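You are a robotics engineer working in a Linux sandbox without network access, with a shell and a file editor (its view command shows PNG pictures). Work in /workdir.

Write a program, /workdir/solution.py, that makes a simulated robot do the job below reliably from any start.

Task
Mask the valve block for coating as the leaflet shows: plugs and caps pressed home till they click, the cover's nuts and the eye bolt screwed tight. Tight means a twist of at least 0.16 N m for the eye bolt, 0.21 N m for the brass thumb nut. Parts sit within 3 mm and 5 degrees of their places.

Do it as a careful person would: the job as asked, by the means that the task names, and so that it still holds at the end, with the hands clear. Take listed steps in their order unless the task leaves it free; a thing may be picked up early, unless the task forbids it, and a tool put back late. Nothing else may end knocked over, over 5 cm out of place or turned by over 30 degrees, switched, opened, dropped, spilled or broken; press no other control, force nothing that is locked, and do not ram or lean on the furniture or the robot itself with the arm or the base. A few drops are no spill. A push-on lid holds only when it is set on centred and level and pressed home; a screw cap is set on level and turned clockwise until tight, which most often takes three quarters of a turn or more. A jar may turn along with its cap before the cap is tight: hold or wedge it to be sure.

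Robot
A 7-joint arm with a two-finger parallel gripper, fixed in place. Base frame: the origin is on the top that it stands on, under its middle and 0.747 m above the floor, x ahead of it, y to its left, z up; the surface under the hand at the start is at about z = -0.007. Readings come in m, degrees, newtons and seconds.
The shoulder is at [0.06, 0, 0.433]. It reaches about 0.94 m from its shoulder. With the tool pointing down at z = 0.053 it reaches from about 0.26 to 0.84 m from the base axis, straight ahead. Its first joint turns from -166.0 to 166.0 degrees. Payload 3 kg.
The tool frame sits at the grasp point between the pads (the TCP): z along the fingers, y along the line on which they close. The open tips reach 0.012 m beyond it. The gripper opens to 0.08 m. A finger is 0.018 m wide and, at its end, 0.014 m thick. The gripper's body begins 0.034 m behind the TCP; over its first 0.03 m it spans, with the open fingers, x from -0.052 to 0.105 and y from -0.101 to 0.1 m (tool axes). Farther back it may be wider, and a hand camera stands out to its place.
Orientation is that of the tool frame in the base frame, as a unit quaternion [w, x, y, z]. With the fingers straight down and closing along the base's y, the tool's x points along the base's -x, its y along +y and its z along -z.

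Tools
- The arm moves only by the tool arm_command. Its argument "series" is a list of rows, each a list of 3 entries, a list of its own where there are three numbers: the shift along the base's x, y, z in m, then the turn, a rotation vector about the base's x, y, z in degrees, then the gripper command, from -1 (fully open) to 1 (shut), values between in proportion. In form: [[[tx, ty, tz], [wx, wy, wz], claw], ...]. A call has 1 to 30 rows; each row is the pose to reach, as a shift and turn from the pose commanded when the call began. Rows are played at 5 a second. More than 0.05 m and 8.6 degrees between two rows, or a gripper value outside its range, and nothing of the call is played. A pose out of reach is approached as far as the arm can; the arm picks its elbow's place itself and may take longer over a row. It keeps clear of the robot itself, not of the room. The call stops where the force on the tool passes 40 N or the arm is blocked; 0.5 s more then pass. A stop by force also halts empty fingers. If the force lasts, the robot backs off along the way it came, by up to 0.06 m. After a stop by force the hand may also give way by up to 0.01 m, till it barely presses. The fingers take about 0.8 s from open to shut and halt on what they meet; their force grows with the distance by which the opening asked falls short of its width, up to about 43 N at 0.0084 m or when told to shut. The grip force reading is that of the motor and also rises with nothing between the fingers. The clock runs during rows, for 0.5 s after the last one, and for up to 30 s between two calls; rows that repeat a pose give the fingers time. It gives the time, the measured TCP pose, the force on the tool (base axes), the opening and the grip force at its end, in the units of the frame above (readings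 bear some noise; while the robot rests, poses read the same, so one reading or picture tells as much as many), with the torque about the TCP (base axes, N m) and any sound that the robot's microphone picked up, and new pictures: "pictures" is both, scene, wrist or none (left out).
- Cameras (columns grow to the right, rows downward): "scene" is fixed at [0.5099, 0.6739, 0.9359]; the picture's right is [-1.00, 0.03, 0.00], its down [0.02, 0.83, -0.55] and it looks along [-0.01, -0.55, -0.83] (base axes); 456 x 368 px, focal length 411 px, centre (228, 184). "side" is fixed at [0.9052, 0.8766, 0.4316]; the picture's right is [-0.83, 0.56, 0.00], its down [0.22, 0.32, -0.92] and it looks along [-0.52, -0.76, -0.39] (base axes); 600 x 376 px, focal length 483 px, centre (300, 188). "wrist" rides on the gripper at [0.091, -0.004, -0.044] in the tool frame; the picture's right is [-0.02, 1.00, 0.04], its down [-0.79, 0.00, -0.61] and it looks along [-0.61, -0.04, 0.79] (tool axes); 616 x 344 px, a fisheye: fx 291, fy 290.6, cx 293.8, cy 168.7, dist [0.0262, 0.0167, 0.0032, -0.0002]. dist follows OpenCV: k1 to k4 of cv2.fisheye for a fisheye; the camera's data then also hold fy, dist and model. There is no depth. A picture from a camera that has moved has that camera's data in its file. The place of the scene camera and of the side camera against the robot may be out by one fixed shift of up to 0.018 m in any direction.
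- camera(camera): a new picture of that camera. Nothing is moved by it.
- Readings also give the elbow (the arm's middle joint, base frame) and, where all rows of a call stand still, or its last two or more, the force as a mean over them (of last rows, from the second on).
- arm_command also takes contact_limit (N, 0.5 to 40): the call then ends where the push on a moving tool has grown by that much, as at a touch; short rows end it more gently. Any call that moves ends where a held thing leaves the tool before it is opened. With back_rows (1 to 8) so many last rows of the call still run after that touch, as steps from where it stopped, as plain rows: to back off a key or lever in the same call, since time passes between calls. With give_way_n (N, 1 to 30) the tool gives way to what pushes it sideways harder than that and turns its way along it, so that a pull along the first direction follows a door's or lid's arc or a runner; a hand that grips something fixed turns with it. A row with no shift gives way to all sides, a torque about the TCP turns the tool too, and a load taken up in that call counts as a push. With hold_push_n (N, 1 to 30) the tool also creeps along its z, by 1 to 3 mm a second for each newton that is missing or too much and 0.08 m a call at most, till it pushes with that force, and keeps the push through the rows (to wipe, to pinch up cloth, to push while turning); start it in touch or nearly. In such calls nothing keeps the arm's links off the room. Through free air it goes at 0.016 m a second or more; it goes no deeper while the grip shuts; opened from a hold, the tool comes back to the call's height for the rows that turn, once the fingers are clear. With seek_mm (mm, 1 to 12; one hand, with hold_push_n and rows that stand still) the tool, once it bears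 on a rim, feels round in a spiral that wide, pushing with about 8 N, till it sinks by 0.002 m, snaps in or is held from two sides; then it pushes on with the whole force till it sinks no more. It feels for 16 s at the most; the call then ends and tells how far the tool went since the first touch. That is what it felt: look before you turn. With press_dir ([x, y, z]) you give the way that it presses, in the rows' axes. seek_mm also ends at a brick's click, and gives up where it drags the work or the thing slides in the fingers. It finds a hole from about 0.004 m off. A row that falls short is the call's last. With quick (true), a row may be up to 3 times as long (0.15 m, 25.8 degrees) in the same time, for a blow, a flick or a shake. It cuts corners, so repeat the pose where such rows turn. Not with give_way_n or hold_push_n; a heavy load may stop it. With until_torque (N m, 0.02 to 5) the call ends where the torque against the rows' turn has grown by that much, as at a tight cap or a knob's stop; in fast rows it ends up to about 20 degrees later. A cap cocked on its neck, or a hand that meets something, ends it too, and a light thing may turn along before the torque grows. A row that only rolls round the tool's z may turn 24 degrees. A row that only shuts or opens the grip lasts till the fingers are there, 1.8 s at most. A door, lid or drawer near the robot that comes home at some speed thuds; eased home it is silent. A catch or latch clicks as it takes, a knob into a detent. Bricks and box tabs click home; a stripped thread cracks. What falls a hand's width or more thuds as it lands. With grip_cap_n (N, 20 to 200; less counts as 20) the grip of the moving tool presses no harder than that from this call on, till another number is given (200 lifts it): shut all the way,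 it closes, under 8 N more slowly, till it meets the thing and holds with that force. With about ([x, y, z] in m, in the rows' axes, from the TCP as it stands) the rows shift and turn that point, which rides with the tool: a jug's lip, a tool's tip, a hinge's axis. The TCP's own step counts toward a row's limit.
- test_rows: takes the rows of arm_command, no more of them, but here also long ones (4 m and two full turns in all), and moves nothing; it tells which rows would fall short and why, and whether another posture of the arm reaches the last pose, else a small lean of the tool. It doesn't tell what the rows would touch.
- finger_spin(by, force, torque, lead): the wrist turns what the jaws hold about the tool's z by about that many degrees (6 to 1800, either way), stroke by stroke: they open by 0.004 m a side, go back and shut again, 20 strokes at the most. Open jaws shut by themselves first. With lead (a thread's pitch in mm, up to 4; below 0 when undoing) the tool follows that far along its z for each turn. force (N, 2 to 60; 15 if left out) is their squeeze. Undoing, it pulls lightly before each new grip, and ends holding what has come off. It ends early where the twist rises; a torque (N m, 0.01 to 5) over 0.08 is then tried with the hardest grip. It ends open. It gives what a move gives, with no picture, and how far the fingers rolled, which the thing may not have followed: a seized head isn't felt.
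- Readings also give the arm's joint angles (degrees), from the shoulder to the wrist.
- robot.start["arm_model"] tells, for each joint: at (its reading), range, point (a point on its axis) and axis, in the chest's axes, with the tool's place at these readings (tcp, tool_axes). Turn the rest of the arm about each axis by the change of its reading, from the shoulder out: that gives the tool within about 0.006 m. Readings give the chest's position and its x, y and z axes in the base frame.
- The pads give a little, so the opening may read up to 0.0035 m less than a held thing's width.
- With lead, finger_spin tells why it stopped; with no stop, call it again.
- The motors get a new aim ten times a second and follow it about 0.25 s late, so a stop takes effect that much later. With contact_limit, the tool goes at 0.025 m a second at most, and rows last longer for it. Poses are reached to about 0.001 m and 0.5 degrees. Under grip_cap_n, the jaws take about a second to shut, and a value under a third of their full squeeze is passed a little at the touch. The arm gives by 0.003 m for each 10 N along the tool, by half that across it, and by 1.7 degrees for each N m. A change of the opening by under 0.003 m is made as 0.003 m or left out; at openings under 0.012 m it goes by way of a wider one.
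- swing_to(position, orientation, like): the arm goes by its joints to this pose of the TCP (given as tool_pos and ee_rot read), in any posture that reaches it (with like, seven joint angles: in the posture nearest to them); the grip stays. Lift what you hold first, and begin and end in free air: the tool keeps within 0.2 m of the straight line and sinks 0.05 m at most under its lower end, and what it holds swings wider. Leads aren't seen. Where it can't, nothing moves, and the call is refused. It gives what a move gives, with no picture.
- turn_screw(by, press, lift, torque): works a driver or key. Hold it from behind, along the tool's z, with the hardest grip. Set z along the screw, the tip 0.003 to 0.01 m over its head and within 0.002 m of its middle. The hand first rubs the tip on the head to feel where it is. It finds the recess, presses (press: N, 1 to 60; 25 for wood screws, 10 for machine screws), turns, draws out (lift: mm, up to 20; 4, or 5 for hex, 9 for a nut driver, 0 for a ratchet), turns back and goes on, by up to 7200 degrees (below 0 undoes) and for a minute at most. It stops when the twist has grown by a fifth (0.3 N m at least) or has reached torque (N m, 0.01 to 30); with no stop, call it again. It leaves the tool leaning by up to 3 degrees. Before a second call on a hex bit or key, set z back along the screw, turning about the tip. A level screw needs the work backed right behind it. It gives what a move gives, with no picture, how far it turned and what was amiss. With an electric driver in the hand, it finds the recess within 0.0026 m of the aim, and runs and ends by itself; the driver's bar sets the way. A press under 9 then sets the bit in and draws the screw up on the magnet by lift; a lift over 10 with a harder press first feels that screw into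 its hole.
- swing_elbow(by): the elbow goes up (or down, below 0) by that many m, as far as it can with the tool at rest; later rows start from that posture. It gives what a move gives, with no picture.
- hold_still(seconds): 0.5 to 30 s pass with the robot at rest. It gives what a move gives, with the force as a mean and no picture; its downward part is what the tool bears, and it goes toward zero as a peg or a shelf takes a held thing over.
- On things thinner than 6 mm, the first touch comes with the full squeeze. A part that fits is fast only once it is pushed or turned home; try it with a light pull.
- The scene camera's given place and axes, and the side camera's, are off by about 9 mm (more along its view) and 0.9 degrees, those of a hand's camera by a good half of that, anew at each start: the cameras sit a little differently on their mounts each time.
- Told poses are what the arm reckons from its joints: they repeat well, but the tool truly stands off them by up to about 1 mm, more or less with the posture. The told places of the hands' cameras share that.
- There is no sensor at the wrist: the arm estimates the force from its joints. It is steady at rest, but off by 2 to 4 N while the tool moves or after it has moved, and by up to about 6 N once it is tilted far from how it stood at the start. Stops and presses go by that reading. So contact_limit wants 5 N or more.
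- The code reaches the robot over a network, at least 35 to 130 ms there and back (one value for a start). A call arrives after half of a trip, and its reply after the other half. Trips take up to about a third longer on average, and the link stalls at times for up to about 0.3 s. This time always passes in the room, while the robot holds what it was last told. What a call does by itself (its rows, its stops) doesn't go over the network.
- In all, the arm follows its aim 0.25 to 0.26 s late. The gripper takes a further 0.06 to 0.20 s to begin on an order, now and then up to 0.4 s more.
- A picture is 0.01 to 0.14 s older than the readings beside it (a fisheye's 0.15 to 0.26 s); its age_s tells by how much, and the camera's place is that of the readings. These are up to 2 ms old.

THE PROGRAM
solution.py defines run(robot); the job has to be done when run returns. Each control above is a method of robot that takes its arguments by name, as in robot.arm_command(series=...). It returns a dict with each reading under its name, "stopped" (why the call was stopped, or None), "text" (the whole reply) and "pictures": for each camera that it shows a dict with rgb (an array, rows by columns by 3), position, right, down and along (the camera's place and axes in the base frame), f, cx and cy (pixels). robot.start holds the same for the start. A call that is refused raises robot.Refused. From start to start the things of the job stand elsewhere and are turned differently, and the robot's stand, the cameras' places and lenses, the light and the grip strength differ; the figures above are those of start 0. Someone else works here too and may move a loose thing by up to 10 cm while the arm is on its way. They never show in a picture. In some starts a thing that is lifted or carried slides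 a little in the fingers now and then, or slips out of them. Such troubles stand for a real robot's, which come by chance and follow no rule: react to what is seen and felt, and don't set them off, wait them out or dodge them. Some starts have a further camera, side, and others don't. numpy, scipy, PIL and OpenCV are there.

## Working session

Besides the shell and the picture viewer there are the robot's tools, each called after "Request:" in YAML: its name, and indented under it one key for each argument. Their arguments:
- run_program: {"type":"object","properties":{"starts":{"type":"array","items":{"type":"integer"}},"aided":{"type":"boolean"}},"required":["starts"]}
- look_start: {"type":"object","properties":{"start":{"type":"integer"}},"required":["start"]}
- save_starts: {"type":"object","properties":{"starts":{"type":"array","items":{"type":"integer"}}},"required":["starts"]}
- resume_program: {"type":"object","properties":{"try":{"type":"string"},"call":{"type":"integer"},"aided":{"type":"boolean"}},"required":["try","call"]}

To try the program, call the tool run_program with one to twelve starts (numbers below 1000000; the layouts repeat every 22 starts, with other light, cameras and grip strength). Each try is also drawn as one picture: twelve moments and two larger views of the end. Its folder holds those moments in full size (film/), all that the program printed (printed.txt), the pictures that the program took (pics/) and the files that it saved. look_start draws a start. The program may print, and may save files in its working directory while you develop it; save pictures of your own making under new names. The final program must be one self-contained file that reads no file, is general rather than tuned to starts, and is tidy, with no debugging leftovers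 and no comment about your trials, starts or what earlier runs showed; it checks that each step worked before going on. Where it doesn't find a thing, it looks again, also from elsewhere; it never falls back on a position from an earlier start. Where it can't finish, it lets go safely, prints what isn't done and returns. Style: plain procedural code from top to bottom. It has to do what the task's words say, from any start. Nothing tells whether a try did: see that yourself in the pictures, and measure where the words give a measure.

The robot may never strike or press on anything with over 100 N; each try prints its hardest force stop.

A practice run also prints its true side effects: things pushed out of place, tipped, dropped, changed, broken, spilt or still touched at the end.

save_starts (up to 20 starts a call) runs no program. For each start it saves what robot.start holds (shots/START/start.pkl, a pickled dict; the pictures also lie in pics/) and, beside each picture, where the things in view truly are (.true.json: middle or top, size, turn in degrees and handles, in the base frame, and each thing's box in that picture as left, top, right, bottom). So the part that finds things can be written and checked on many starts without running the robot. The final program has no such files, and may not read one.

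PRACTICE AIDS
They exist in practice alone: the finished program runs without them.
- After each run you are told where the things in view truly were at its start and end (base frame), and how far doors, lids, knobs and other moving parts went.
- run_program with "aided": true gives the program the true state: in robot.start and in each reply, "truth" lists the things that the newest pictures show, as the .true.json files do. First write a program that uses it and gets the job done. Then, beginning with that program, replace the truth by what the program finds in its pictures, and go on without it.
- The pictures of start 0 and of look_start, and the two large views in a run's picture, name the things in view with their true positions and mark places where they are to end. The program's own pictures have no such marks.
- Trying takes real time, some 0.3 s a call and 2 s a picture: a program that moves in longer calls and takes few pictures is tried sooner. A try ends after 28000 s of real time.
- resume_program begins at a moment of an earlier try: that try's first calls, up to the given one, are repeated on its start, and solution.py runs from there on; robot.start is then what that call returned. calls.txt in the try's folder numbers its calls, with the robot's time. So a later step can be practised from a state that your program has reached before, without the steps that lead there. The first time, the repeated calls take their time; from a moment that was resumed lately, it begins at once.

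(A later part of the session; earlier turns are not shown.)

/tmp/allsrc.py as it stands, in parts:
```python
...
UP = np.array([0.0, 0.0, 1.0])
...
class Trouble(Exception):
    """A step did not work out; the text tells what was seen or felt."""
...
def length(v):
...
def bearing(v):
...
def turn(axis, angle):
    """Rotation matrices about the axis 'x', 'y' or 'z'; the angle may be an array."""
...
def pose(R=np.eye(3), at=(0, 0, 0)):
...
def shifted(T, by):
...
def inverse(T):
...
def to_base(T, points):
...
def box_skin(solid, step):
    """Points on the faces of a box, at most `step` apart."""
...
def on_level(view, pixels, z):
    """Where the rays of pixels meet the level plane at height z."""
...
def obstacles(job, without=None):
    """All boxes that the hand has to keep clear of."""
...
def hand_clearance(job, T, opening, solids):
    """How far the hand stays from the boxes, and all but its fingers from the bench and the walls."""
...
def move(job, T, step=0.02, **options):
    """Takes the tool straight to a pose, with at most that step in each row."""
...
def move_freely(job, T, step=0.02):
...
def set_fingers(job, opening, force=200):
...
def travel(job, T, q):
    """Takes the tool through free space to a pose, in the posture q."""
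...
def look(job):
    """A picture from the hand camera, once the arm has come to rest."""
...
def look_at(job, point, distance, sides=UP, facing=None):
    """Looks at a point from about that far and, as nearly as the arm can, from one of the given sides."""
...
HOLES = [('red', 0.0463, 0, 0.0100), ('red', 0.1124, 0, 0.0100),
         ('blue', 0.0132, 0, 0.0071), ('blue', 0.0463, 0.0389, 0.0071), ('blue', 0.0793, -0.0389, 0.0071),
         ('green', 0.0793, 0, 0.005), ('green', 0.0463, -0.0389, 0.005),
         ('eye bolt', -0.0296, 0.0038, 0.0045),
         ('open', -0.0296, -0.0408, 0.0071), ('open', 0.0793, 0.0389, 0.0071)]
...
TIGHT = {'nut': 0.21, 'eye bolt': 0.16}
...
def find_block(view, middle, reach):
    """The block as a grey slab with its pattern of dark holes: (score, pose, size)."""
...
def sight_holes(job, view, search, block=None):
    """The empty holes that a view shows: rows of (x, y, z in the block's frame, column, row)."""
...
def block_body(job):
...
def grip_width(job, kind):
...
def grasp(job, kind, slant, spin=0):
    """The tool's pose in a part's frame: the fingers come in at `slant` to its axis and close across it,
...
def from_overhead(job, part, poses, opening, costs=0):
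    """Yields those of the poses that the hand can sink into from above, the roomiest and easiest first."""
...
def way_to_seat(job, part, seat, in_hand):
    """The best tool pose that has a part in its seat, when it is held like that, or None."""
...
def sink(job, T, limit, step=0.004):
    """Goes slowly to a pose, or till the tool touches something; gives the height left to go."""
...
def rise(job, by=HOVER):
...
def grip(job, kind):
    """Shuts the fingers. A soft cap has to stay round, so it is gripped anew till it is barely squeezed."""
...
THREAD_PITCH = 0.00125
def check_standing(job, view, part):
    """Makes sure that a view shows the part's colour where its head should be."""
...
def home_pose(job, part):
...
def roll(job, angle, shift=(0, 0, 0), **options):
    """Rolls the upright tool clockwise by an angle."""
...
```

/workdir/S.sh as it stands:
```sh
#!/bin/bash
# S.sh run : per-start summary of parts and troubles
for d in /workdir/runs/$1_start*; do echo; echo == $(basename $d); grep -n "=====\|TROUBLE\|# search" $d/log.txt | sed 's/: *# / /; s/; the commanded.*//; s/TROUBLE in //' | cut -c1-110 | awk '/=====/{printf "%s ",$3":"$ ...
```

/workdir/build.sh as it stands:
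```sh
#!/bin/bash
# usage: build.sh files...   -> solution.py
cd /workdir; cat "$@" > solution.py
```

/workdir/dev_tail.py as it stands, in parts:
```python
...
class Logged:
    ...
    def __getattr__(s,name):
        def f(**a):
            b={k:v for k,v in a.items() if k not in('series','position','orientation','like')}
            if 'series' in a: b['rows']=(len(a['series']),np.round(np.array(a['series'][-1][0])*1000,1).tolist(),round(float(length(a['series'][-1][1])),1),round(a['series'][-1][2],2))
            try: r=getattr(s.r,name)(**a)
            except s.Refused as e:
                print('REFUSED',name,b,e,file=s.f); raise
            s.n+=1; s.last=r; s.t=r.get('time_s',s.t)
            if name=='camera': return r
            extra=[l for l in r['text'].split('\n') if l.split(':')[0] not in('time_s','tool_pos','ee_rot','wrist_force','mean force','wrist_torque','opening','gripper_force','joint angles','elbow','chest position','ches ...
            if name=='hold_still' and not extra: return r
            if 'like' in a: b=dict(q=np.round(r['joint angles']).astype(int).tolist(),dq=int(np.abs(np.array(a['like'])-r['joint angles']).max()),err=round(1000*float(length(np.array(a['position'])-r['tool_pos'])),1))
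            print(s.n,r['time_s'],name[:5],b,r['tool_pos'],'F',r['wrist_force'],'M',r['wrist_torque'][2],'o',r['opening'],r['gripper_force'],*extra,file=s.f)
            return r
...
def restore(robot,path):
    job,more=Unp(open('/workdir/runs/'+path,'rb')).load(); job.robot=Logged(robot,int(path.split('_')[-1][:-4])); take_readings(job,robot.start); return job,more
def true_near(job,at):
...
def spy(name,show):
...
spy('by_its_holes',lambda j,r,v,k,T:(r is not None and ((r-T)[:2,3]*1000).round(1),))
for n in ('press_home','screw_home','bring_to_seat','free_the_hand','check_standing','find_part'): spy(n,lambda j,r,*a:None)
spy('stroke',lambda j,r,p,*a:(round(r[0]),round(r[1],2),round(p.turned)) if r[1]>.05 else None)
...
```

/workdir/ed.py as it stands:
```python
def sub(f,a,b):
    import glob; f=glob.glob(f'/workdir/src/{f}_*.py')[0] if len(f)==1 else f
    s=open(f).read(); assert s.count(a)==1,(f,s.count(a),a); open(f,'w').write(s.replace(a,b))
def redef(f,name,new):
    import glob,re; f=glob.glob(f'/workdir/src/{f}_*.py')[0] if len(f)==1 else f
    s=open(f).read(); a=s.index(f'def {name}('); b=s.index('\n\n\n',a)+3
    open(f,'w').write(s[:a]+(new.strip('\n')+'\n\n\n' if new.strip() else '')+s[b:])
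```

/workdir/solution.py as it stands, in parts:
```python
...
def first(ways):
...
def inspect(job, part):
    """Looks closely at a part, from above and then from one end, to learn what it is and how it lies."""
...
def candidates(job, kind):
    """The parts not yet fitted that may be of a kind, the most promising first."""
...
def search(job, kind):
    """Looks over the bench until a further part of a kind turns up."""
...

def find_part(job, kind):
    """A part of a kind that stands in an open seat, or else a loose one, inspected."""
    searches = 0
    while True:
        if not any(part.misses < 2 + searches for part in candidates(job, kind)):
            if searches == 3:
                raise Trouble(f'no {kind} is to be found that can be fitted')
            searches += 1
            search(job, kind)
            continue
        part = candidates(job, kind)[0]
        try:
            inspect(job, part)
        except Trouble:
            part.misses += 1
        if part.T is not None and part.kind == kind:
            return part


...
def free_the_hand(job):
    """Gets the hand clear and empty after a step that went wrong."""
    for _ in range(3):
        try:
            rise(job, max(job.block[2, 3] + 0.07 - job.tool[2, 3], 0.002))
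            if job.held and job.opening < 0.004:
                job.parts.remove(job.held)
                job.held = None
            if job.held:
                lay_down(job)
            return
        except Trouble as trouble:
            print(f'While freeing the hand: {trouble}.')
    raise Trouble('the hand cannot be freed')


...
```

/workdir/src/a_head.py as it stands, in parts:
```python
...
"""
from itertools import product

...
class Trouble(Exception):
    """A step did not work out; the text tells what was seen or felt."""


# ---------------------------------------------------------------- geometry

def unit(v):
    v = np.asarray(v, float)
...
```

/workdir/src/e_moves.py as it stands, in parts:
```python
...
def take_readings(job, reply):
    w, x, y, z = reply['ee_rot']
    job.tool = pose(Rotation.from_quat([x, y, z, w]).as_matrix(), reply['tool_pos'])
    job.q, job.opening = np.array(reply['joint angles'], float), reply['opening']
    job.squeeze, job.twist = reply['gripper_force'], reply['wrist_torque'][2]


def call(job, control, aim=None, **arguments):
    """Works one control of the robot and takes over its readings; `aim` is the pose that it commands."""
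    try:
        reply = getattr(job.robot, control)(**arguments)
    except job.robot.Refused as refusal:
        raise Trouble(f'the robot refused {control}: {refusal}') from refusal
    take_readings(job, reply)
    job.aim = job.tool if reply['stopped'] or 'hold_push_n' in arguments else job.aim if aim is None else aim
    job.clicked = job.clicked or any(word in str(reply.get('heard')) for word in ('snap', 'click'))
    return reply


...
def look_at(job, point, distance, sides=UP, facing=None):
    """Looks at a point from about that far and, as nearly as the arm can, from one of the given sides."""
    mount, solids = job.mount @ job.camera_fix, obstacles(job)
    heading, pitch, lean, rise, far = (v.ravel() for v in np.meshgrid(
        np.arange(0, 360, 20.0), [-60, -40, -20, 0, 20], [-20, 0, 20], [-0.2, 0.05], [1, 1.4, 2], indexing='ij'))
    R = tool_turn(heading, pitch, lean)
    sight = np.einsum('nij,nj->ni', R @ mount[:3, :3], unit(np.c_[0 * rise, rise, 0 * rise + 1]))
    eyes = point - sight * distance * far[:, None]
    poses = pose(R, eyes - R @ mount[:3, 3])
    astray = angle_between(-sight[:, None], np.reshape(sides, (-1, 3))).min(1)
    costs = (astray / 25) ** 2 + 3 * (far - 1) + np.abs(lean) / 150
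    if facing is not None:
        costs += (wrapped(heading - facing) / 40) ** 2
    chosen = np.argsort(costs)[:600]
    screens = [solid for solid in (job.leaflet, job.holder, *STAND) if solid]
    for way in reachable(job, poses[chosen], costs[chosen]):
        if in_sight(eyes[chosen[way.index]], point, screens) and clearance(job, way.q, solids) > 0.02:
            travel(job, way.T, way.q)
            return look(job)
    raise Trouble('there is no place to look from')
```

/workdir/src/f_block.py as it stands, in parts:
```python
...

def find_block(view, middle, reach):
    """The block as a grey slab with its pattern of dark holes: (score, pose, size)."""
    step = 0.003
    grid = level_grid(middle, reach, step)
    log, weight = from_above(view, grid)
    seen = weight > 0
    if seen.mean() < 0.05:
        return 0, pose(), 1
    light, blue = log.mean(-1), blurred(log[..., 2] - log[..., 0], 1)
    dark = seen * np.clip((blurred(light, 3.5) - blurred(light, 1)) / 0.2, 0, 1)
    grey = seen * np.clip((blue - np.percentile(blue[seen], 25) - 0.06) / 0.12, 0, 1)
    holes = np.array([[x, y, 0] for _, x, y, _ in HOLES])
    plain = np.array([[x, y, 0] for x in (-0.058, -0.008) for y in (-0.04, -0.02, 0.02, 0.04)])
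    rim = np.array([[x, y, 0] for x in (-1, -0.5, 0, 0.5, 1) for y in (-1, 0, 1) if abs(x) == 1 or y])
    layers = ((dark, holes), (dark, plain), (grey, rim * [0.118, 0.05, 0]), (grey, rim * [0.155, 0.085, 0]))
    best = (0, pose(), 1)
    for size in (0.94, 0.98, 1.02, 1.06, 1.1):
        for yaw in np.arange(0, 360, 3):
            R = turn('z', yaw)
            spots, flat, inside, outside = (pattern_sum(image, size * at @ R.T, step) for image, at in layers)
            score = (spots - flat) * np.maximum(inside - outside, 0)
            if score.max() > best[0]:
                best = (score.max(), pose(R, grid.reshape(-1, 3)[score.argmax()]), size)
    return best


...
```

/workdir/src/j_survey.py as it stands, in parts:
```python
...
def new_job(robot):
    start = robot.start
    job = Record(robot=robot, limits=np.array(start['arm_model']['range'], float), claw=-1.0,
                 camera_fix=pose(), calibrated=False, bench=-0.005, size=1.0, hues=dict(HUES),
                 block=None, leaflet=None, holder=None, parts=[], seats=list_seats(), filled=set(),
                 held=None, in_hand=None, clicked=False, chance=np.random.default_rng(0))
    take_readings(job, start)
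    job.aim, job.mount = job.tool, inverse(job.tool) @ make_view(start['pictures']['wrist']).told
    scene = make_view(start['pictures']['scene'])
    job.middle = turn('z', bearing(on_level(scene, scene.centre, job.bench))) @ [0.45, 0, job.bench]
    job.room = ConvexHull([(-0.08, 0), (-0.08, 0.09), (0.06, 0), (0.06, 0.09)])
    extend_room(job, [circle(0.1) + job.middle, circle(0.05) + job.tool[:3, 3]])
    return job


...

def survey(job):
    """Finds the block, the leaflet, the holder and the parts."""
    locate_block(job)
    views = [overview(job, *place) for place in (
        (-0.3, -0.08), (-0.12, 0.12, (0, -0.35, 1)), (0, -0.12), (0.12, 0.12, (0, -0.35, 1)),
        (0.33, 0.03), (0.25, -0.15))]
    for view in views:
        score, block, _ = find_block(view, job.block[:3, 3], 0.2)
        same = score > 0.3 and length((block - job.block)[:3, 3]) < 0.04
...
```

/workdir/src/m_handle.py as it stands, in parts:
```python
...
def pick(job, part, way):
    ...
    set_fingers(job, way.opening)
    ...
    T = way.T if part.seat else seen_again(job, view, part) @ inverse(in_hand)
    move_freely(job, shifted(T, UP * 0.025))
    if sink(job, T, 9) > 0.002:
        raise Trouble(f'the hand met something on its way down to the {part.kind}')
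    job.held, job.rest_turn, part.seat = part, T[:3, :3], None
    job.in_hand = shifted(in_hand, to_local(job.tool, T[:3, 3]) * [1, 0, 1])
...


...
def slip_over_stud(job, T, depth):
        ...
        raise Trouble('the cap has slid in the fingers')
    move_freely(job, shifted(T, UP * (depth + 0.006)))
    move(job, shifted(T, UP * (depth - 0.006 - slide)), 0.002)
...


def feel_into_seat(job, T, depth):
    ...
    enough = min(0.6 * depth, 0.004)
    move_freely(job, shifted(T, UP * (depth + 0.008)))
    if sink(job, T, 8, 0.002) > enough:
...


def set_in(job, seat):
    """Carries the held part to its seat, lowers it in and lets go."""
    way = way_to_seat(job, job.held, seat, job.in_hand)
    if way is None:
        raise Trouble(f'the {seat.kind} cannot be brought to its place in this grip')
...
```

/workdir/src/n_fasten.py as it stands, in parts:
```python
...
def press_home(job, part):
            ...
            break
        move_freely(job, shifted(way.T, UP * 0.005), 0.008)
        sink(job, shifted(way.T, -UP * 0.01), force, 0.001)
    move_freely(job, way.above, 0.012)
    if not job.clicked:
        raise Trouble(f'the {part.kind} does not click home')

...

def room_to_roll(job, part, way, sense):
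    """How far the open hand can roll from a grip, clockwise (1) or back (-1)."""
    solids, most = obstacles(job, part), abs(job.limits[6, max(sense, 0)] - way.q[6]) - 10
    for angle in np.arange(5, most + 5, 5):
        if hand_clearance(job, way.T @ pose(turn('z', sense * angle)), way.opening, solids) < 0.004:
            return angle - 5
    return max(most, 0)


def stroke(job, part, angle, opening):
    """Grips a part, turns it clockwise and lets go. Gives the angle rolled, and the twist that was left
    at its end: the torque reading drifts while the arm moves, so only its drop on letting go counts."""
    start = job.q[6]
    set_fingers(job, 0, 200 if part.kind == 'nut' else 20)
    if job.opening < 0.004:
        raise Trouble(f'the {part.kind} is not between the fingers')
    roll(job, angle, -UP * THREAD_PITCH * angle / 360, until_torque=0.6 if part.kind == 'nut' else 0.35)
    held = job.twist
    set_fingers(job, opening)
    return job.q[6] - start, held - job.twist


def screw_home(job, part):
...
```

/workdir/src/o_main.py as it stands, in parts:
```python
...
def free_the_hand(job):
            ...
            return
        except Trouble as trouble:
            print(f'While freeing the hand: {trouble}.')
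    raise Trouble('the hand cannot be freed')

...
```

```bash
cd /workdir && cat > e_.py <<'EOF'
from ed import *
sub('a','''    """A step did not work out; the text tells what was seen or felt."""
''','''    """A step did not work out; the text tells what was seen or felt."""


class TimeUp(Exception):
    """The job has taken so long that further tries are pointless."""
''')
sub('e','''    job.squeeze, job.twist = reply['gripper_force'], reply['wrist_torque'][2]
''','''    job.squeeze, job.twist, job.time = reply['gripper_force'], reply['wrist_torque'][2], reply['time_s']
''')
sub('e','''    try:
        reply = getattr(job.robot, control)(**arguments)
''','''    if job.time > job.deadline:
        raise TimeUp('the time is up')
    try:
        reply = getattr(job.robot, control)(**arguments)
''')
redef('e','move_freely','''
def approach(job, T):
    """Goes to a pose close to the work, slowly enough to stop at a touch."""
    reply = move(job, T, 0.005, contact_limit=10)
    if length(T[:3, 3] - job.tool[:3, 3]) > (0.002 if reply['stopped'] else 0.004):
        raise Trouble(f'a move ended short: {reply["stopped"] or "the hand is held back"}')
''')
sub('e','''        np.arange(0, 360, 20.0), [-60, -40, -20, 0, 20], [-20, 0, 20], [-0.2, 0.05], [1, 1.4, 2], indexing='ij'))''',
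'''        np.arange(0, 360, 20.0), [-60, -40, -20, 0, 20], [-20, 0, 20], [-0.2] if job.held else [-0.2, 0.05],
        [1, 1.4, 2], indexing='ij'))''')
sub('j',"held=None, in_hand=None, clicked=False,","held=None, in_hand=None, clicked=False, deadline=3600,")
sub('f','def find_block(view, middle, reach):','def find_block(view, middle, reach, filled=()):')
sub('f','''    holes = np.array([[x, y, 0] for _, x, y, _ in HOLES])
''','''    holes = np.array([[x, y, 0] for number, (_, x, y, _) in enumerate(HOLES) if number not in filled])
''')
sub('j','''def survey(job):''','''def block_by_holes(job, view, guess, search):
    """The block's pose from the empty holes in one view, or None if they are too few or disagree."""
    holes = sight_holes(job, view, search, guess)
    while len(holes) > 1 and np.ptp(holes[:, 0]) > 0.07:
        known, seen = job.size * holes[:, :3], on_level(view, holes[:, 3:], guess[2, 3])
        a, b = known - known.mean(0), seen - seen.mean(0)
        R = turn('z', bearing([np.sum(a * b), np.cross(a, b)[:, 2].sum()]))
        misfits = length(a @ R.T - b)
        if misfits.max() < 0.0007:
            return pose(R, seen.mean(0) - R @ known.mean(0))
        holes = np.delete(holes, misfits.argmax(), 0)
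    return None


def relocate_block(job):
    """Looks whether the block has slid, and takes its new place for it and for all that is in it."""
    for distance, side in ((0.19, UP), (0.25, (0, -0.3, 1)), (0.22, (0.3, 0, 1)), (0.35, UP)):
        view = look_at(job, to_base(job.block, (0.025, 0, 0)), distance, job.block[:3, :3] @ side)
        block = block_by_holes(job, view, job.block, 0.004)
        if block is None:
            block = block_by_holes(job, view, find_block(view, job.block[:3, 3], 0.3, job.filled)[1], 0.008)
        if block is not None:
            break
    else:
        raise Trouble('the holes of the block are not to be seen')
    change, corners = block @ inverse(job.block), box_skin(block_body(job), 1)
    if length(to_base(change, corners) - corners).max() > 0.0006:
        job.block = block
        for part in job.parts:
            if part.seat:
                part.T, part.at = change @ part.T, to_base(change, part.at)


def survey(job):''')
sub('m','''    move_freely(job, shifted(T, UP * 0.025))
    if sink(job, T, 9) > 0.002:
        raise Trouble(f'the hand met something on its way down to the {part.kind}')
''','''    approach(job, T)
''')
sub('m','move_freely(job, shifted(T, UP * (depth + 0.006)))','approach(job, shifted(T, UP * (depth + 0.006)))')
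sub('m','move_freely(job, shifted(T, UP * (depth + 0.008)))','approach(job, shifted(T, UP * (depth + 0.008)))')
sub('m','''    way = way_to_seat(job, job.held, seat, job.in_hand)
    if way is None:''','''    relocate_block(job)
    way = way_to_seat(job, job.held, seat, job.in_hand)
    if way is None:''')
sub('n','''        move_freely(job, shifted(way.T, UP * 0.005), 0.008)
        sink(job, shifted(way.T, -UP * 0.01), force, 0.001)
    move_freely(job, way.above, 0.012)
''','''        approach(job, shifted(way.T, UP * 0.005))
        sink(job, shifted(way.T, -UP * 0.01), force, 0.001)
        rise(job)
''')
redef('n','room_to_roll','''
def room_to_roll(job, part, way, sense):
    """How far the things around let the open hand roll from a grip, clockwise (1) or back (-1)."""
    solids = obstacles(job, part)
    for angle in range(5, 365, 5):
        if hand_clearance(job, way.T @ pose(turn('z', sense * angle)), way.opening, solids) < 0.004:
            return angle - 5
    return np.inf


def free_roll(job, way, q, rolled, sense):
    """How much farther the hand can roll in a posture, when it has rolled so far from its first grip."""
    return max(min(way.room[sense] - sense * rolled, abs(job.limits[6, max(sense, 0)] - q[6]) - 15), 0)
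''')
redef('n','stroke','''
def stroke(job, part, angle, opening):
    """Grips a part, turns it clockwise and lets go. Gives the angle rolled, and the twist that was left
    at its end: the torque reading drifts while the arm moves, so only its drop on letting go counts."""
    start = bearing(job.aim[:, 0])
    set_fingers(job, 0, 200 if part.kind == 'nut' else 20)
    if job.opening < 0.004:
        raise Trouble(f'the {part.kind} is not between the fingers')
    roll(job, angle, -UP * THREAD_PITCH * angle / 360, until_torque=0.6 if part.kind == 'nut' else 0.35)
    held = job.twist
    set_fingers(job, opening)
    return (start - bearing(job.aim[:, 0]) + 20) % 360 - 20, held - job.twist
''')
redef('n','screw_home','''
def way_to_screw(job, part):
    """The upright grip on a nut or the eye bolt that allows the longest strokes."""
    is_nut, home = part.kind == 'nut', home_pose(job, part)
    spins = range(0, 360, 20) if is_nut else (90, 270)
    grips = [shifted(home @ grasp(job, part.kind, 0, spin), UP * (0.002 if is_nut else 0.015)) for spin in spins]
    ways = list(islice(from_overhead(job, part, grips, grip_width(job, part.kind) + 0.009), 6))
    for way in ways:
        way.room = {sense: room_to_roll(job, part, way, sense) for sense in (1, -1)}
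        way.sweep = sum(free_roll(job, way, way.q, 0, sense) for sense in (1, -1))
    way = max(ways, key=lambda other: min(other.sweep, 200) - other.cost, default=None)
    if way is None or way.sweep < (40 if is_nut else 95):
        raise Trouble(f'the hand has no room to turn the {part.kind}')
    return way


def screw_home(job, part):
    """Screws a nut or the eye bolt down, stroke by stroke, till two strokes have found it tight."""
    way = way_to_screw(job, part)
    travel(job, way.above, way.q)
    set_fingers(job, way.opening)
    if part.kind == 'nut':
        check_standing(job, look(job), part)
    approach(job, way.T)
    rolled, twists = 0, []
    while sum(twist >= TIGHT[part.kind] for twist in twists) < 2:
        if part.turned > 11 * 360 or len(twists) > 12:
            raise Trouble(f'the {part.kind} does not come tight')
        if free_roll(job, way, job.q, rolled, 1) < 30:
            back = free_roll(job, way, job.q, rolled, -1)
            back -= back % 90 if part.kind == 'eye bolt' else 0
            roll(job, -back, way.T[:3, 3] - job.aim[:3, 3])
            rolled -= back
        ahead = min(free_roll(job, way, job.q, rolled, 1), 80 if twists else 300)
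        if ahead < 3:
            raise Trouble(f'the wrist cannot turn the {part.kind} any farther')
        angle, twist = stroke(job, part, ahead, way.opening)
        rolled, part.turned = rolled + angle, part.turned + angle
        twists = twists + [twist] if twist > 0.07 else []
    rise(job)
    if part.turned < 4 * 360:
        raise Trouble(f'the {part.kind} binds before it is down')
''')
sub('a','from itertools import product','from itertools import islice, product')
sub('o','''    except Trouble as trouble:
        print(f'Stopped, since {trouble}. Not fitted: {", ".join(seat.kind for seat in job.seats)}.')
''','''    except (Trouble, TimeUp) as trouble:
        print(f'Stopped, since {trouble}. Not fitted: {", ".join(seat.kind for seat in job.seats)}.')
    job.deadline = job.time + 120
''')
EOF
python3 e_.py && grep -n move_freely src/*.py; cat >> dev_tail.py <<'EOF'
def blk_d(j,r):
    if r is None: return (None,)
    D=inverse(j.block)@r; return ((D[:2,3]*1000).round(2),round(bearing(D[:,0]),2))
spy('block_by_holes',lambda j,r,v,g,s:(len(sight_holes(j,v,s,g)),*blk_d(j,r)))
EOF
sed -i 's/^            s.n+=1; s.last=r;/            assert s.t<4500 and s.n<6000\n            s.n+=1; s.last=r;/' dev_tail.py
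sed -i 's/take_readings(job,robot.start); return job,more/take_readings(job,robot.start); job.deadline=job.time+900; return job,more/' dev_tail.py
grep -n "TROUBLE" runs/041_start109/log.txt | head -8 | cut -c1-120; grep -n "TROUBLE" runs/041_start105/log.txt | head -8 | cut -c1-120;  grep -n "TROUBLE" runs/041_start111/log.txt | head -8 | cut -c1-120
```

```text
876:   # TROUBLE in stroke the nut is not between the fingers
1003:   # TROUBLE in stroke the nut is not between the fingers
1014:   # TROUBLE in inspect no nut is to be made out where one was seen
1048:   # TROUBLE in check_standing the nut is not seen to stand in its place
1057:   # TROUBLE in inspect no nut is to be made out where one was seen
1066:   # TROUBLE in inspect no nut is to be made out where one was seen
1075:   # TROUBLE in inspect no nut is to be made out where one was seen
1117:   # TROUBLE in inspect no nut is to be made out where one was seen
534:   # TROUBLE in set_in the cap does not go onto its stud
861:   # TROUBLE in stroke the nut is not between the fingers
870:   # TROUBLE in inspect no nut is to be made out where one was seen
901:   # TROUBLE in pick the hand met something on its way down to the nut
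1153:   # TROUBLE in stroke the nut is not between the fingers
1162:   # TROUBLE in inspect no nut is to be made out where one was seen
1169:   # TROUBLE in inspect no nut is to be made out where one was seen
1176:   # TROUBLE in inspect no nut is to be made out where one was seen
817:   # TROUBLE in stroke the nut is not between the fingers
825:   # TROUBLE in inspect no nut is to be made out where one was seen
854:   # TROUBLE in pick the hand met something on its way down to the nut
860:   # TROUBLE in inspect no nut is to be made out where one was seen
864:   # TROUBLE in inspect no nut is to be made out where one was seen
870:   # TROUBLE in inspect no nut is to be made out where one was seen
894:   # TROUBLE in inspect no nut is to be made out where one was seen
902:   # TROUBLE in inspect no nut is to be made out where one was seen
```

```bash
cd /workdir && cat > e_.py <<'EOF'
from ed import *
sub('n','''    while sum(twist >= TIGHT[part.kind] for twist in twists) < 2:
        if part.turned > 11 * 360 or len(twists) > 12:
''','''    while sum(twist >= TIGHT[part.kind] for twist in twists) < 2:
        if part.turned > 11 * 360 or len(twists) > 12:
''')
sub('n','''        rolled, part.turned = rolled + angle, part.turned + angle
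        twists = twists + [twist] if twist > 0.07 else []
''','''        rolled, part.turned = rolled + angle, part.turned + angle
        twists = twists + [twist] if twist > 0.07 or angle < ahead / 2 else []
''')
sub('o','''                job.held = None
            if job.held:
''','''                job.held = None
            relocate_block(job)
            if job.held:
''')
redef('l','find_part','''
def find_part(job, kind):
    """A part of a kind that stands in an open seat, or else a loose one, inspected."""
    for searches in range(4):
        if searches:
            search(job, kind)
        for _ in range(12):
            part = first(part for part in candidates(job, kind) if part.misses < 2 + searches)
            if part is None:
                break
            try:
                inspect(job, part)
            except Trouble:
                part.misses += 1
            if part.T is not None and part.kind == kind:
                return part
    raise Trouble(f'no {kind} is to be found that can be fitted')
''')
EOF
python3 e_.py && ./build.sh src/*.py dev_tail.py && python3 -c "
import ast;ast.parse(open('solution.py').read())" && python3 -m pyflakes solution.py 2>/dev/null | head
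```

```text
(no output)
```

Request:
run_program:
  starts: [108,110,115,116,117,118]

```text
start 108: the program ran to its end; ended at 1818 s after 1092 calls; force stops 1, the hardest at 40 N; side effects: none; picture: runs/042_start108/film.png
truly, at the start (base frame, m): flange cover middle [0.486, 0.608, 0.001], turned -77.0 degrees; red masking plug middle [0.226, 0.235, 0.007], turned 74.0 degrees; red masking plug middle [0.286, 0.244, 0.007], turned 37.0 degrees; blue masking plug middle [0.56, 0.467, 0.004], turned 32.0 degrees; blue masking plug middle [0.313, 0.485, 0.004], turned 52.0 degrees; blue masking plug middle [0.015, 0.438, 0.004], turned -128.0 degrees; green masking plug middle [0.373, 0.521, 0.002], turned -159.0 degrees; green masking plug middle [0.463, 0.497, 0.002], turned -14.0 degrees; yellow stud cap middle [0.237, 0.539, 0.002], turned -53.0 degrees; yellow stud cap middle [0.703, 0.508, 0.002], turned 175.0 degrees; yellow stud cap middle [0.545, 0.562, 0.002], turned -122.0 degrees; yellow stud cap middle [0.194, 0.167, 0.002], turned 82.0 degrees; brass thumb nut middle [0.057, 0.404, 0.003], turned -14.0 degrees; brass thumb nut middle [0.05, 0.271, 0.003], turned -178.0 degrees; eye bolt middle [0.293, 0.414, 0.002], turned -168.0 degrees; leaflet middle [0.622, 0.107, 0.118], turned -166.0 degrees
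truly, at the end (base frame, m): flange cover middle [0.545, 0.277, 0.043], turned 155.0 degrees; red masking plug middle [0.363, 0.362, 0.037], turned 76.0 degrees; red masking plug middle [0.42, 0.335, 0.037], turned 47.0 degrees; blue masking plug middle [0.404, 0.301, 0.037], turned 51.0 degrees; blue masking plug middle [0.449, 0.322, 0.037], turned 30.0 degrees; blue masking plug middle [0.407, 0.382, 0.037], turned 17.0 degrees; green masking plug middle [0.436, 0.369, 0.037], turned -6.0 degrees; green masking plug middle [0.392, 0.349, 0.037], turned 144.0 degrees; yellow stud cap middle [0.346, 0.327, 0.046], turned -30.0 degrees; yellow stud cap middle [0.38, 0.397, 0.045], turned 73.0 degrees; yellow stud cap middle [0.432, 0.286, 0.045], turned -152.0 degrees; yellow stud cap middle [0.465, 0.357, 0.045], turned -18.0 degrees; brass thumb nut middle [0.559, 0.307, 0.057], turned 52.0 degrees; brass thumb nut middle [0.531, 0.247, 0.057], turned -134.0 degrees; eye bolt middle [0.484, 0.301, 0.045], turned -35.0 degrees; valve block middle [0.461, 0.316, 0.028], turned 155.0 degrees

start 110: the program ran to its end; ended at 2778 s after 1815 calls; force stops 1, the hardest at 40 N; side effects: none; picture: runs/042_start110/film.png
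truly, at the start (base frame, m): flange cover middle [0.372, 0.278, -0.001], turned -148.0 degrees; red masking plug middle [0.263, 0.058, 0.006], turned -105.0 degrees; red masking plug middle [0.301, 0.184, 0.006], turned -90.0 degrees; blue masking plug middle [0.396, -0.001, 0.002], turned -71.0 degrees; blue masking plug middle [0.535, -0.034, 0.002], turned 147.0 degrees; blue masking plug middle [0.257, -0.032, 0.002], turned 137.0 degrees; green masking plug middle [0.401, -0.2, 0.001], turned -160.0 degrees; green masking plug middle [0.237, -0.189, 0.0], turned -33.0 degrees; yellow stud cap middle [0.352, -0.276, 0.001], turned -134.0 degrees; yellow stud cap middle [0.814, 0.333, 0.001], turned 55.0 degrees; yellow stud cap middle [0.497, 0.243, 0.001], turned 54.0 degrees; yellow stud cap middle [0.478, 0.362, 0.001], turned 35.0 degrees; brass thumb nut middle [0.381, 0.076, 0.002], turned 30.0 degrees; brass thumb nut middle [0.197, -0.25, 0.002], turned 51.0 degrees; eye bolt middle [0.473, -0.091, 0.001], turned 8.0 degrees; valve block middle [0.551, 0.147, 0.027], turned -120.0 degrees
truly, at the end (base frame, m): flange cover middle [0.597, 0.23, 0.043], turned 60.0 degrees; red masking plug middle [0.493, 0.05, 0.037], turned -7.0 degrees; red masking plug middle [0.526, 0.107, 0.037], turned -11.0 degrees; blue masking plug middle [0.476, 0.098, 0.037], turned 112.0 degrees; blue masking plug middle [0.542, 0.135, 0.037], turned -14.0 degrees; blue masking plug middle [0.559, 0.088, 0.037], turned -113.0 degrees; green masking plug middle [0.492, 0.126, 0.037], turned -107.0 degrees; green masking plug middle [0.509, 0.079, 0.037], turned -121.0 degrees; yellow stud cap middle [0.577, 0.115, 0.046], turned 54.0 degrees; yellow stud cap middle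 [0.507, 0.156, 0.046], turned 87.0 degrees; yellow stud cap middle [0.458, 0.07, 0.044], turned -66.0 degrees; yellow stud cap middle [0.528, 0.03, 0.044], turned 1.0 degrees; brass thumb nut middle [0.627, 0.213, 0.057], turned 105.0 degrees; brass thumb nut middle [0.567, 0.248, 0.058], turned 12.0 degrees; eye bolt middle [0.567, 0.17, 0.045], turned -8.0 degrees; valve block middle [0.549, 0.147, 0.027], turned -120.0 degrees
Trying again, since a move ended short: the hand is held back.
Trying again, since a move ended short: the hand is held back.
Trying again, since a move ended short: the hand is held back.
Trying again, since a move ended short: the hand is held back.
Trying again, since a move ended short: the hand is held back.
Trying again, since a move ended short: the hand is held back.
Trying again, since a move ended short: the hand is held back.
Trying again, since the cap does not go onto its stud.
Trying again, since the cap does not go onto its stud.
Trying again, since the cap does not go onto its stud.
Trying again, since the cap does not go onto its stud.
Trying again, since the cap does not go onto its stud.
Trying again, since the cap does not go onto its stud.
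Trying again, since the cap does not go onto its stud.
Trying again, since the eye bolt does not come tight.
Stopped, since no eye bolt is to be found that can be fitted. Not fitted: eye bolt.

start 115: the program ran to its end; ended at 2266 s after 1390 calls; force stops 4, the hardest at 40 N; side effects: none; picture: runs/042_start115/film.png
truly, at the start (base frame, m): flange cover middle [0.13, 0.399, 0.001], turned -35.0 degrees; red masking plug middle [0.41, -0.144, 0.007], turned 58.0 degrees; red masking plug middle [0.333, -0.098, 0.007], turned 123.0 degrees; blue masking plug middle [0.371, -0.222, 0.003], turned 153.0 degrees; blue masking plug middle [0.648, -0.11, 0.003], turned 111.0 degrees; blue masking plug middle [0.56, -0.089, 0.003], turned -23.0 degrees; green masking plug middle [0.7, -0.266, 0.002], turned -148.0 degrees; green masking plug middle [0.261, -0.016, 0.002], turned -132.0 degrees; yellow stud cap middle [0.369, -0.078, 0.002], turned 110.0 degrees; yellow stud cap middle [0.27, 0.053, 0.002], turned 135.0 degrees; yellow stud cap middle [0.255, 0.114, 0.002], turned 27.0 degrees; yellow stud cap middle [0.483, -0.201, 0.002], turned -66.0 degrees; brass thumb nut middle [0.353, 0.299, 0.003], turned 42.0 degrees; brass thumb nut middle [0.359, -0.348, 0.003], turned -94.0 degrees; eye bolt middle [0.678, -0.326, 0.002], turned 173.0 degrees; leaflet middle [0.582, 0.202, 0.12], turned -49.0 degrees
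truly, at the end (base frame, m): flange cover middle [0.354, 0.119, 0.043], turned -49.0 degrees; red masking plug middle [0.447, 0.014, 0.037], turned 83.0 degrees; red masking plug middle [0.49, -0.034, 0.037], turned -118.0 degrees; blue masking plug middle [0.44, -0.035, 0.037], turned -59.0 degrees; blue masking plug middle [0.475, 0.039, 0.037], turned -26.0 degrees; blue masking plug middle [0.426, 0.038, 0.037], turned 60.0 degrees; green masking plug middle [0.468, -0.01, 0.037], turned -20.0 degrees; green masking plug middle [0.419, -0.011, 0.037], turned -36.0 degrees; yellow stud cap middle [0.396, 0.012, 0.045], turned -91.0 degrees; yellow stud cap middle [0.455, 0.065, 0.045], turned 128.0 degrees; yellow stud cap middle [0.46, -0.06, 0.045], turned -56.0 degrees; yellow stud cap middle [0.519, -0.007, 0.045], turned -80.0 degrees; brass thumb nut middle [0.38, 0.141, 0.058], turned -23.0 degrees; brass thumb nut middle [0.329, 0.096, 0.058], turned -50.0 degrees; eye bolt middle [0.401, 0.072, 0.045], turned 138.0 degrees; leaflet middle [0.582, 0.202, 0.12], turned -49.0 degrees
Trying again, since the cap does not go onto its stud.
Trying again, since the robot refused arm_command: row 1 steps farther than a row can; nothing moved.
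Stopped, since no eye bolt is to be found that can be fitted. Not fitted: eye bolt.

start 116: the program ran to its end; ended at 1574 s after 1030 calls; force stops 0; side effects: none; picture: runs/042_start116/film.png
truly, at the start (base frame, m): flange cover middle [0.25, 0.398, 0.004], turned 4.0 degrees; red masking plug middle [0.63, -0.409, 0.01], turned -100.0 degrees; red masking plug middle [0.841, -0.267, 0.01], turned -37.0 degrees; blue masking plug middle [0.455, -0.256, 0.007], turned 173.0 degrees; blue masking plug middle [0.684, -0.296, 0.007], turned 132.0 degrees; blue masking plug middle [0.591, -0.336, 0.007], turned -123.0 degrees; green masking plug middle [0.751, -0.122, 0.005], turned -30.0 degrees; green masking plug middle [0.599, -0.248, 0.005], turned 107.0 degrees; yellow stud cap middle [0.714, -0.394, 0.005], turned 57.0 degrees; yellow stud cap middle [0.413, -0.133, 0.005], turned 8.0 degrees; yellow stud cap middle [0.407, -0.079, 0.005], turned 83.0 degrees; yellow stud cap middle [0.47, -0.179, 0.005], turned -90.0 degrees; brass thumb nut middle [0.347, -0.042, 0.006], turned -80.0 degrees; brass thumb nut middle [0.868, -0.181, 0.006], turned -81.0 degrees; eye bolt middle [0.755, -0.354, 0.005], turned -93.0 degrees; valve block middle [0.499, 0.004, 0.031], turned -41.0 degrees
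truly, at the end (base frame, m): flange cover middle [0.426, 0.066, 0.046], turned -42.0 degrees; red masking plug middle [0.53, -0.026, 0.04], turned 19.0 degrees; red masking plug middle [0.578, -0.069, 0.04], turned 30.0 degrees; blue masking plug middle [0.506, -0.005, 0.04], turned 57.0 degrees; blue masking plug middle [0.555, 0.002, 0.04], turned -23.0 degrees; blue masking plug middle [0.529, -0.075, 0.04], turned -48.0 degrees; green masking plug middle [0.554, -0.047, 0.04], turned -43.0 degrees; green masking plug middle [0.505, -0.054, 0.04], turned 175.0 degrees; yellow stud cap middle [0.552, -0.098, 0.048], turned -91.0 degrees; yellow stud cap middle [0.48, -0.034, 0.048], turned -153.0 degrees; yellow stud cap middle [0.604, -0.039, 0.048], turned -55.0 degrees; yellow stud cap middle [0.533, 0.025, 0.048], turned 120.0 degrees; brass thumb nut middle [0.404, 0.041, 0.061], turned 24.0 degrees; brass thumb nut middle [0.868, -0.181, 0.006], turned -81.0 degrees; eye bolt middle [0.755, -0.354, 0.005], turned -93.0 degrees; valve block middle [0.496, 0.004, 0.031], turned -42.0 degrees
Trying again, since a move ended short: stopped in row 8: the force on the tool changed by as much as was asked; the commanded pose now lies on the row's line, as far along as the tool got.
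Trying again, since the cap does not go onto its stud.
Trying again, since the nut does not come tight.
Trying again, since the nut does not come tight.
Trying again, since the nut does not come tight.
Trying again, since the nut does not come tight.
Trying again, since the nut does not come tight.
Trying again, since the nut does not come tight.
Trying again, since the nut does not come tight.
Trying again, since the nut does not come tight.
Trying again, since the nut does not come tight.
Trying again, since the nut does not come tight.
Stopped, since no try with a nut has worked. Not fitted: nut, nut, eye bolt.

start 117: the program ran to its end; ended at 2009 s after 1273 calls; force stops 1, the hardest at 40 N; side effects: none; picture: runs/042_start117/film.png
truly, at the start (base frame, m): flange cover middle [0.14, 0.353, 0.003], turned -157.0 degrees; red masking plug middle [0.696, 0.142, 0.009], turned -110.0 degrees; red masking plug middle [0.809, 0.262, 0.009], turned -145.0 degrees; blue masking plug middle [0.555, 0.342, 0.006], turned 120.0 degrees; blue masking plug middle [0.756, 0.315, 0.006], turned -108.0 degrees; blue masking plug middle [0.579, 0.22, 0.006], turned -76.0 degrees; green masking plug middle [0.749, 0.373, 0.004], turned 82.0 degrees; green masking plug middle [0.468, 0.242, 0.004], turned -17.0 degrees; yellow stud cap middle [0.311, 0.231, 0.005], turned -89.0 degrees; yellow stud cap middle [0.358, 0.098, 0.005], turned -91.0 degrees; yellow stud cap middle [0.655, 0.437, 0.005], turned 45.0 degrees; yellow stud cap middle [0.383, 0.248, 0.005], turned -59.0 degrees; brass thumb nut middle [0.433, 0.176, 0.006], turned 82.0 degrees; brass thumb nut middle [0.189, 0.179, 0.006], turned -71.0 degrees; eye bolt middle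 [0.618, 0.156, 0.005], turned -178.0 degrees; valve block middle [0.378, 0.382, 0.03], turned -14.0 degrees
truly, at the end (base frame, m): flange cover middle [0.286, 0.403, 0.045], turned 167.0 degrees; red masking plug middle [0.421, 0.371, 0.04], turned 56.0 degrees; red masking plug middle [0.483, 0.356, 0.04], turned -6.0 degrees; blue masking plug middle [0.39, 0.378, 0.04], turned 77.0 degrees; blue masking plug middle [0.43, 0.407, 0.04], turned 5.0 degrees; blue masking plug middle [0.443, 0.327, 0.04], turned -45.0 degrees; green masking plug middle [0.452, 0.363, 0.04], turned -25.0 degrees; green masking plug middle [0.412, 0.334, 0.04], turned -13.0 degrees; yellow stud cap middle [0.399, 0.416, 0.047], turned 125.0 degrees; yellow stud cap middle [0.492, 0.394, 0.047], turned 20.0 degrees; yellow stud cap middle [0.474, 0.318, 0.047], turned -37.0 degrees; yellow stud cap middle [0.381, 0.34, 0.047], turned -173.0 degrees; brass thumb nut middle [0.278, 0.37, 0.06], turned 1.0 degrees; brass thumb nut middle [0.294, 0.435, 0.06], turned 154.0 degrees; eye bolt middle [0.351, 0.391, 0.048], turned -84.0 degrees; valve block middle [0.377, 0.381, 0.03], turned -13.0 degrees
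Trying again, since the eye bolt does not come tight.
Stopped, since no eye bolt is to be found that can be fitted. Not fitted: eye bolt.

start 118: the program ran to its end; ended at 2393 s after 1628 calls; force stops 1, the hardest at 40 N; side effects: none; picture: runs/042_start118/film.png
truly, at the start (base frame, m): flange cover middle [0.03, 0.369, -0.002], turned -22.0 degrees; red masking plug middle [0.644, 0.083, 0.004], turned -4.0 degrees; red masking plug middle [0.58, -0.013, 0.004], turned 91.0 degrees; blue masking plug middle [0.735, 0.094, 0.0], turned -77.0 degrees; blue masking plug middle [0.795, 0.098, 0.0], turned -79.0 degrees; blue masking plug middle [0.776, 0.195, 0.0], turned 136.0 degrees; green masking plug middle [0.49, 0.082, -0.001], turned -58.0 degrees; green masking plug middle [0.356, 0.374, -0.001], turned -34.0 degrees; yellow stud cap middle [0.267, 0.133, -0.001], turned -128.0 degrees; yellow stud cap middle [0.421, 0.043, -0.001], turned 69.0 degrees; yellow stud cap middle [0.159, 0.201, -0.001], turned 153.0 degrees; yellow stud cap middle [0.263, 0.022, -0.001], turned 165.0 degrees; brass thumb nut middle [0.389, 0.014, 0.0], turned 143.0 degrees; brass thumb nut middle [0.421, 0.156, 0.0], turned -178.0 degrees; eye bolt middle [0.778, 0.039, -0.001], turned -64.0 degrees; valve block middle [0.387, 0.264, 0.024], turned -15.0 degrees
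truly, at the end (base frame, m): flange cover middle [0.03, 0.369, -0.002], turned -22.0 degrees; red masking plug middle [0.491, 0.236, 0.034], turned -76.0 degrees; red masking plug middle [0.43, 0.253, 0.034], turned -16.0 degrees; blue masking plug middle [0.44, 0.288, 0.034], turned 3.0 degrees; blue masking plug middle [0.451, 0.209, 0.034], turned -94.0 degrees; green masking plug middle [0.42, 0.217, 0.034], turned -2.0 degrees; green masking plug middle [0.46, 0.244, 0.034], turned -83.0 degrees; yellow stud cap middle [0.562, 0.05, 0.004], turned -53.0 degrees; yellow stud cap middle [0.389, 0.223, 0.041], turned -58.0 degrees; yellow stud cap middle [0.409, 0.3, 0.053], turned 101.0 degrees; brass thumb nut middle [0.389, 0.014, 0.0], turned 143.0 degrees; brass thumb nut middle [0.421, 0.156, 0.0], turned -178.0 degrees; eye bolt middle [0.778, 0.039, -0.001], turned -64.0 degrees; plug holder middle [0.646, 0.169, 0.002], turned -15.0 degrees; valve block middle [0.387, 0.264, 0.024], turned -15.0 degrees
Trying again, since a swing ended short: the held thing left the tool; the commanded pose is now the measured one.
Trying again, since a swing ended short: the held thing left the tool; the commanded pose is now the measured one.
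Trying again, since the cap does not go onto its stud.
Trying again, since a move ended short: stopped in row 7: the force on the tool changed by as much as was asked; the commanded pose now lies on the row's line, as far along as the tool got.
Trying again, since the cap will not lie so that it can be fitted.
Trying again, since the cap no longer lies as it did.
Trying again, since the cap will not lie so that it can be fitted.
Trying again, since the cap will not lie so that it can be fitted.
Trying again, since the cap will not lie so that it can be fitted.
Trying again, since the cap will not lie so that it can be fitted.
Trying again, since the hand could not rise: stopped in row 3: the held thing left the tool; the commanded pose is now the measured one.
Trying again, since the hand could not rise: stopped in row 4: the held thing left the tool; the commanded pose is now the measured one.
Stopped, since no try with a cap has worked. Not fitted: cap, cap, cap, cover, nut, nut, eye bolt.
```

```bash
cd /workdir; ./S.sh 042 | cut -c1-200; for s in 108 110 115 116 117; do echo == $s; grep "# stroke\|===== [ne]" runs/042_start$s/log.txt | cut -c5- | sed 's/ stroke//' | tr '\n' '|' | cut -c1-900; echo; done
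```

```text
== 042_start108
red:48 red:106 blue:160 blue:213 blue:271 green:334 green:367 cap:416 cap:476 cap:566 cap:654 cover:715 nut:733 nut:844 eye:942 
== 042_start110
red:40 red:98 blue:130 blue:207 blue:265 
  L325 pick a move ended short: the hand is held back | ++++++green:473 green:508 cap:587 cap:682 
  L801 set_in the cap does not go onto its stud | cap:790 ++++++cap:1099 cover:1139 nut:1161 nut:1293 eye:1405 
  L1791 screw_home the eye bolt does not come tight | 
  L1799 inspect no eye bolt is to be made out where one was seen | +
  L1840 search | 
  L1845 inspect no eye bolt is to be made out where one was seen | 
  L1881 search | 
  L1886 inspect no eye bolt is to be made out where one was seen | 
  L1922 search | 
  L1927 inspect no eye bolt is to be made out where one was seen | 
  L1928 find_part no eye bolt is to be found that can be fitted | 
== 042_start115
red:39 red:91 blue:152 blue:208 blue:284 green:341 green:374 cap:434 cap:506 cap:567 
  L593 set_in the cap does not go onto its stud | cap:673 
  L667 inspect no cap is to be made out where one was seen | ++++
  L688 inspect there is no place to look from | cover:756 nut:779 nut:907 eye:1038 
  L1226 screw_home the robot refused arm_command: row 1 steps farther than a row can; nothing moved | 
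  L1235 inspect no eye bolt is to be made out where one was seen | +
  L1276 search | 
  L1280 inspect no eye bolt is to be made out where one was seen | 
  L1317 search | 
  L1321 inspect no eye bolt is to be made out where one was seen | 
  L1358 search | 
  L1362 inspect no eye bolt is to be made out where one was seen | 
  L1363 find_part no eye bolt is to be found that can be fitted | 
== 042_start116
red:39 red:72 blue:129 blue:186 blue:236 green:288 
  L295 press_home a move ended short: stopped in row 8: the force on the tool changed by as much as was asked | green:358 cap:409 
  L440 set_in the cap does not go onto its stud | cap:522 cap:583 cap:652 
  L627 inspect there is no place to look from | cover:708 nut:730 
  L871 screw_home the nut does not come tight | +++++++++
== 042_start117
red:39 red:92 blue:146 blue:199 blue:254 green:308 green:363 cap:418 cap:483 cap:532 cap:605 cover:679 nut:699 nut:794 eye:884 
  L1156 screw_home the eye bolt does not come tight | 
  L1164 inspect no eye bolt is to be made out where one was seen | +
  L1200 search | 
  L1204 inspect no eye bolt is to be made out where one was seen | 
  L1235 search | 
  L1239 inspect no eye bolt is to be made out where one was seen | 
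  L1270 search | 
  L1274 inspect no eye bolt is to be made out where one was seen | 
  L1275 find_part no eye bolt is to be found that can be fitted | 
== 042_start118
red:40 red:89 blue:121 blue:171 blue:221 green:271 green:303 
  L294 lay_down a swing ended short: the held thing left the tool | 
  L303 search | cap:395 
  L399 set_in a swing ended short: the held thing left the tool | cap:499 
  L499 set_in the cap does not go onto its stud | 
  L581 press_home a move ended short: stopped in row 7: the force on the tool changed by as much as was asked | 
  L588 inspect no cap is to be made out where one was seen | +
  L792 bring_to_seat the cap will not lie so that it can be fitted | 
  L801 inspect no cap is to be made out where one was seen | +
  L819 pick the cap no longer lies as it did | 
  L1017 bring_to_seat the cap will not lie so that it can be fitted | +++
  L1594 inspect no cap is to be made out where one was seen | 
  L1644 pick the hand could not rise: stopped in row 3: the held thing left the tool | 
  L1659 inspect no cap is to be made out where one was seen | 
  L1707 pick the hand could not rise: stopped in row 4: the held thing left the tool | 
== 108
 ===== nut 733 1203.5 23:36| 48 0.1 2155| 180 0.2 2282| 34 0.19 2463| 80 0.26 2497| 116 0.22 2657| 80 0.08 2773| 80 0.28 2853| ===== nut 844 1394.5 23:40| 50 0.27 1804| 80 0.25 1854| ===== eye bolt 942 1558.0 23:43| 30 0.1 0| 100 0.1 110| 80 0.08 210| 90 0.09 840| 90 0.13 1290| 100 0.06 1460| 90 0.18 1650| 34 0.11 1740| 81 0.12 1830| 58 0.37 1911| 15 0.17 1968|

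== 110
 ===== nut 1161 1790.2 23:44| 248 0.08 2152| 43 0.28 2400| 177 0.09 2523| 247 0.1 2735| 42 0.15 2982| 80 0.23 3024| 250 0.07 3302| 42 0.26 3552| 80 0.28 3594| ===== nut 1293 2004.9 23:48| 42 0.07 2364| 40 0.31 2662| 195 0.21 2782| 196 0.24 3057| 80 0.21 3253| ===== eye bolt 1405 2195.7 23:52| 90 0.16 2280| 90 0.11 2730| 99 0.06 2980| 99 0.06 3079| 91 0.16 3179| 99 0.06 3350| 91 0.13 3539|

== 115
 ===== nut 779 1283.7 23:37| 249 0.06 88| 40 0.19 2124| 80 0.08 2164| 80 0.31 2244| 80 0.06 2324| 53 0.18 2404| 80 0.07 2458| 200 0.24 2538| 80 0.1 2737| 80 0.11 2817| 258 0.18 3033| 38 0.25 3291| 80 0.4 3329| ===== nut 907 1506.9 23:41| 220 0.12 367| 185 0.07 2359| 70 0.09 2544| 80 0.13 2614| 15 0.11 2694| 94 0.48 2773| 37 0.12 2866| 70 0.25 2904| ===== eye bolt 1038 1728.7 23:46| 90 0.08 1110| 90 0.06 1830| 16 0.29 1920| 13 0.15 1936| 28 0.16 2045| 54 0.23 2073| 15 0.13 2127|

== 116
 ===== nut 730 1122.8 23:36| 73 0.06 1962| 195 0.07 2035| 73 0.17 2230| 80 0.24 2303| 80 0.17 2383| 80 0.19 2463| 46 0.14 2543| 54 0.14 2809| 141 0.12 2943| 190 0.33 3138| 73 0.23 3596| 80 0.16 3668| 80 0.08 3748| 80 0.16 3828| 191 0.13 3955|

== 117
 ===== nut 699 1134.1 23:35| 39 0.27 2096| 80 0.14 2135| 133 0.24 2295| 80 0.08 2428| 80 0.25 2508| ===== nut 794 1291.0 23:38| 53 0.21 261| 255 0.18 1773| 257 0.3 2069| 41 0.08 2325| 80 0.29 2366| ===== eye bolt 884 1446.2 23:41| 30 0.07 0| 90 0.11 1290| 100 0.09 1460| 90 0.06 2100| 88 0.17 2280| 92 0.13 2548| 91 0.07 2819| 95 0.08 3175| 80 0.07 3270| 99 0.07 3350| 91 0.08 3449|
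```

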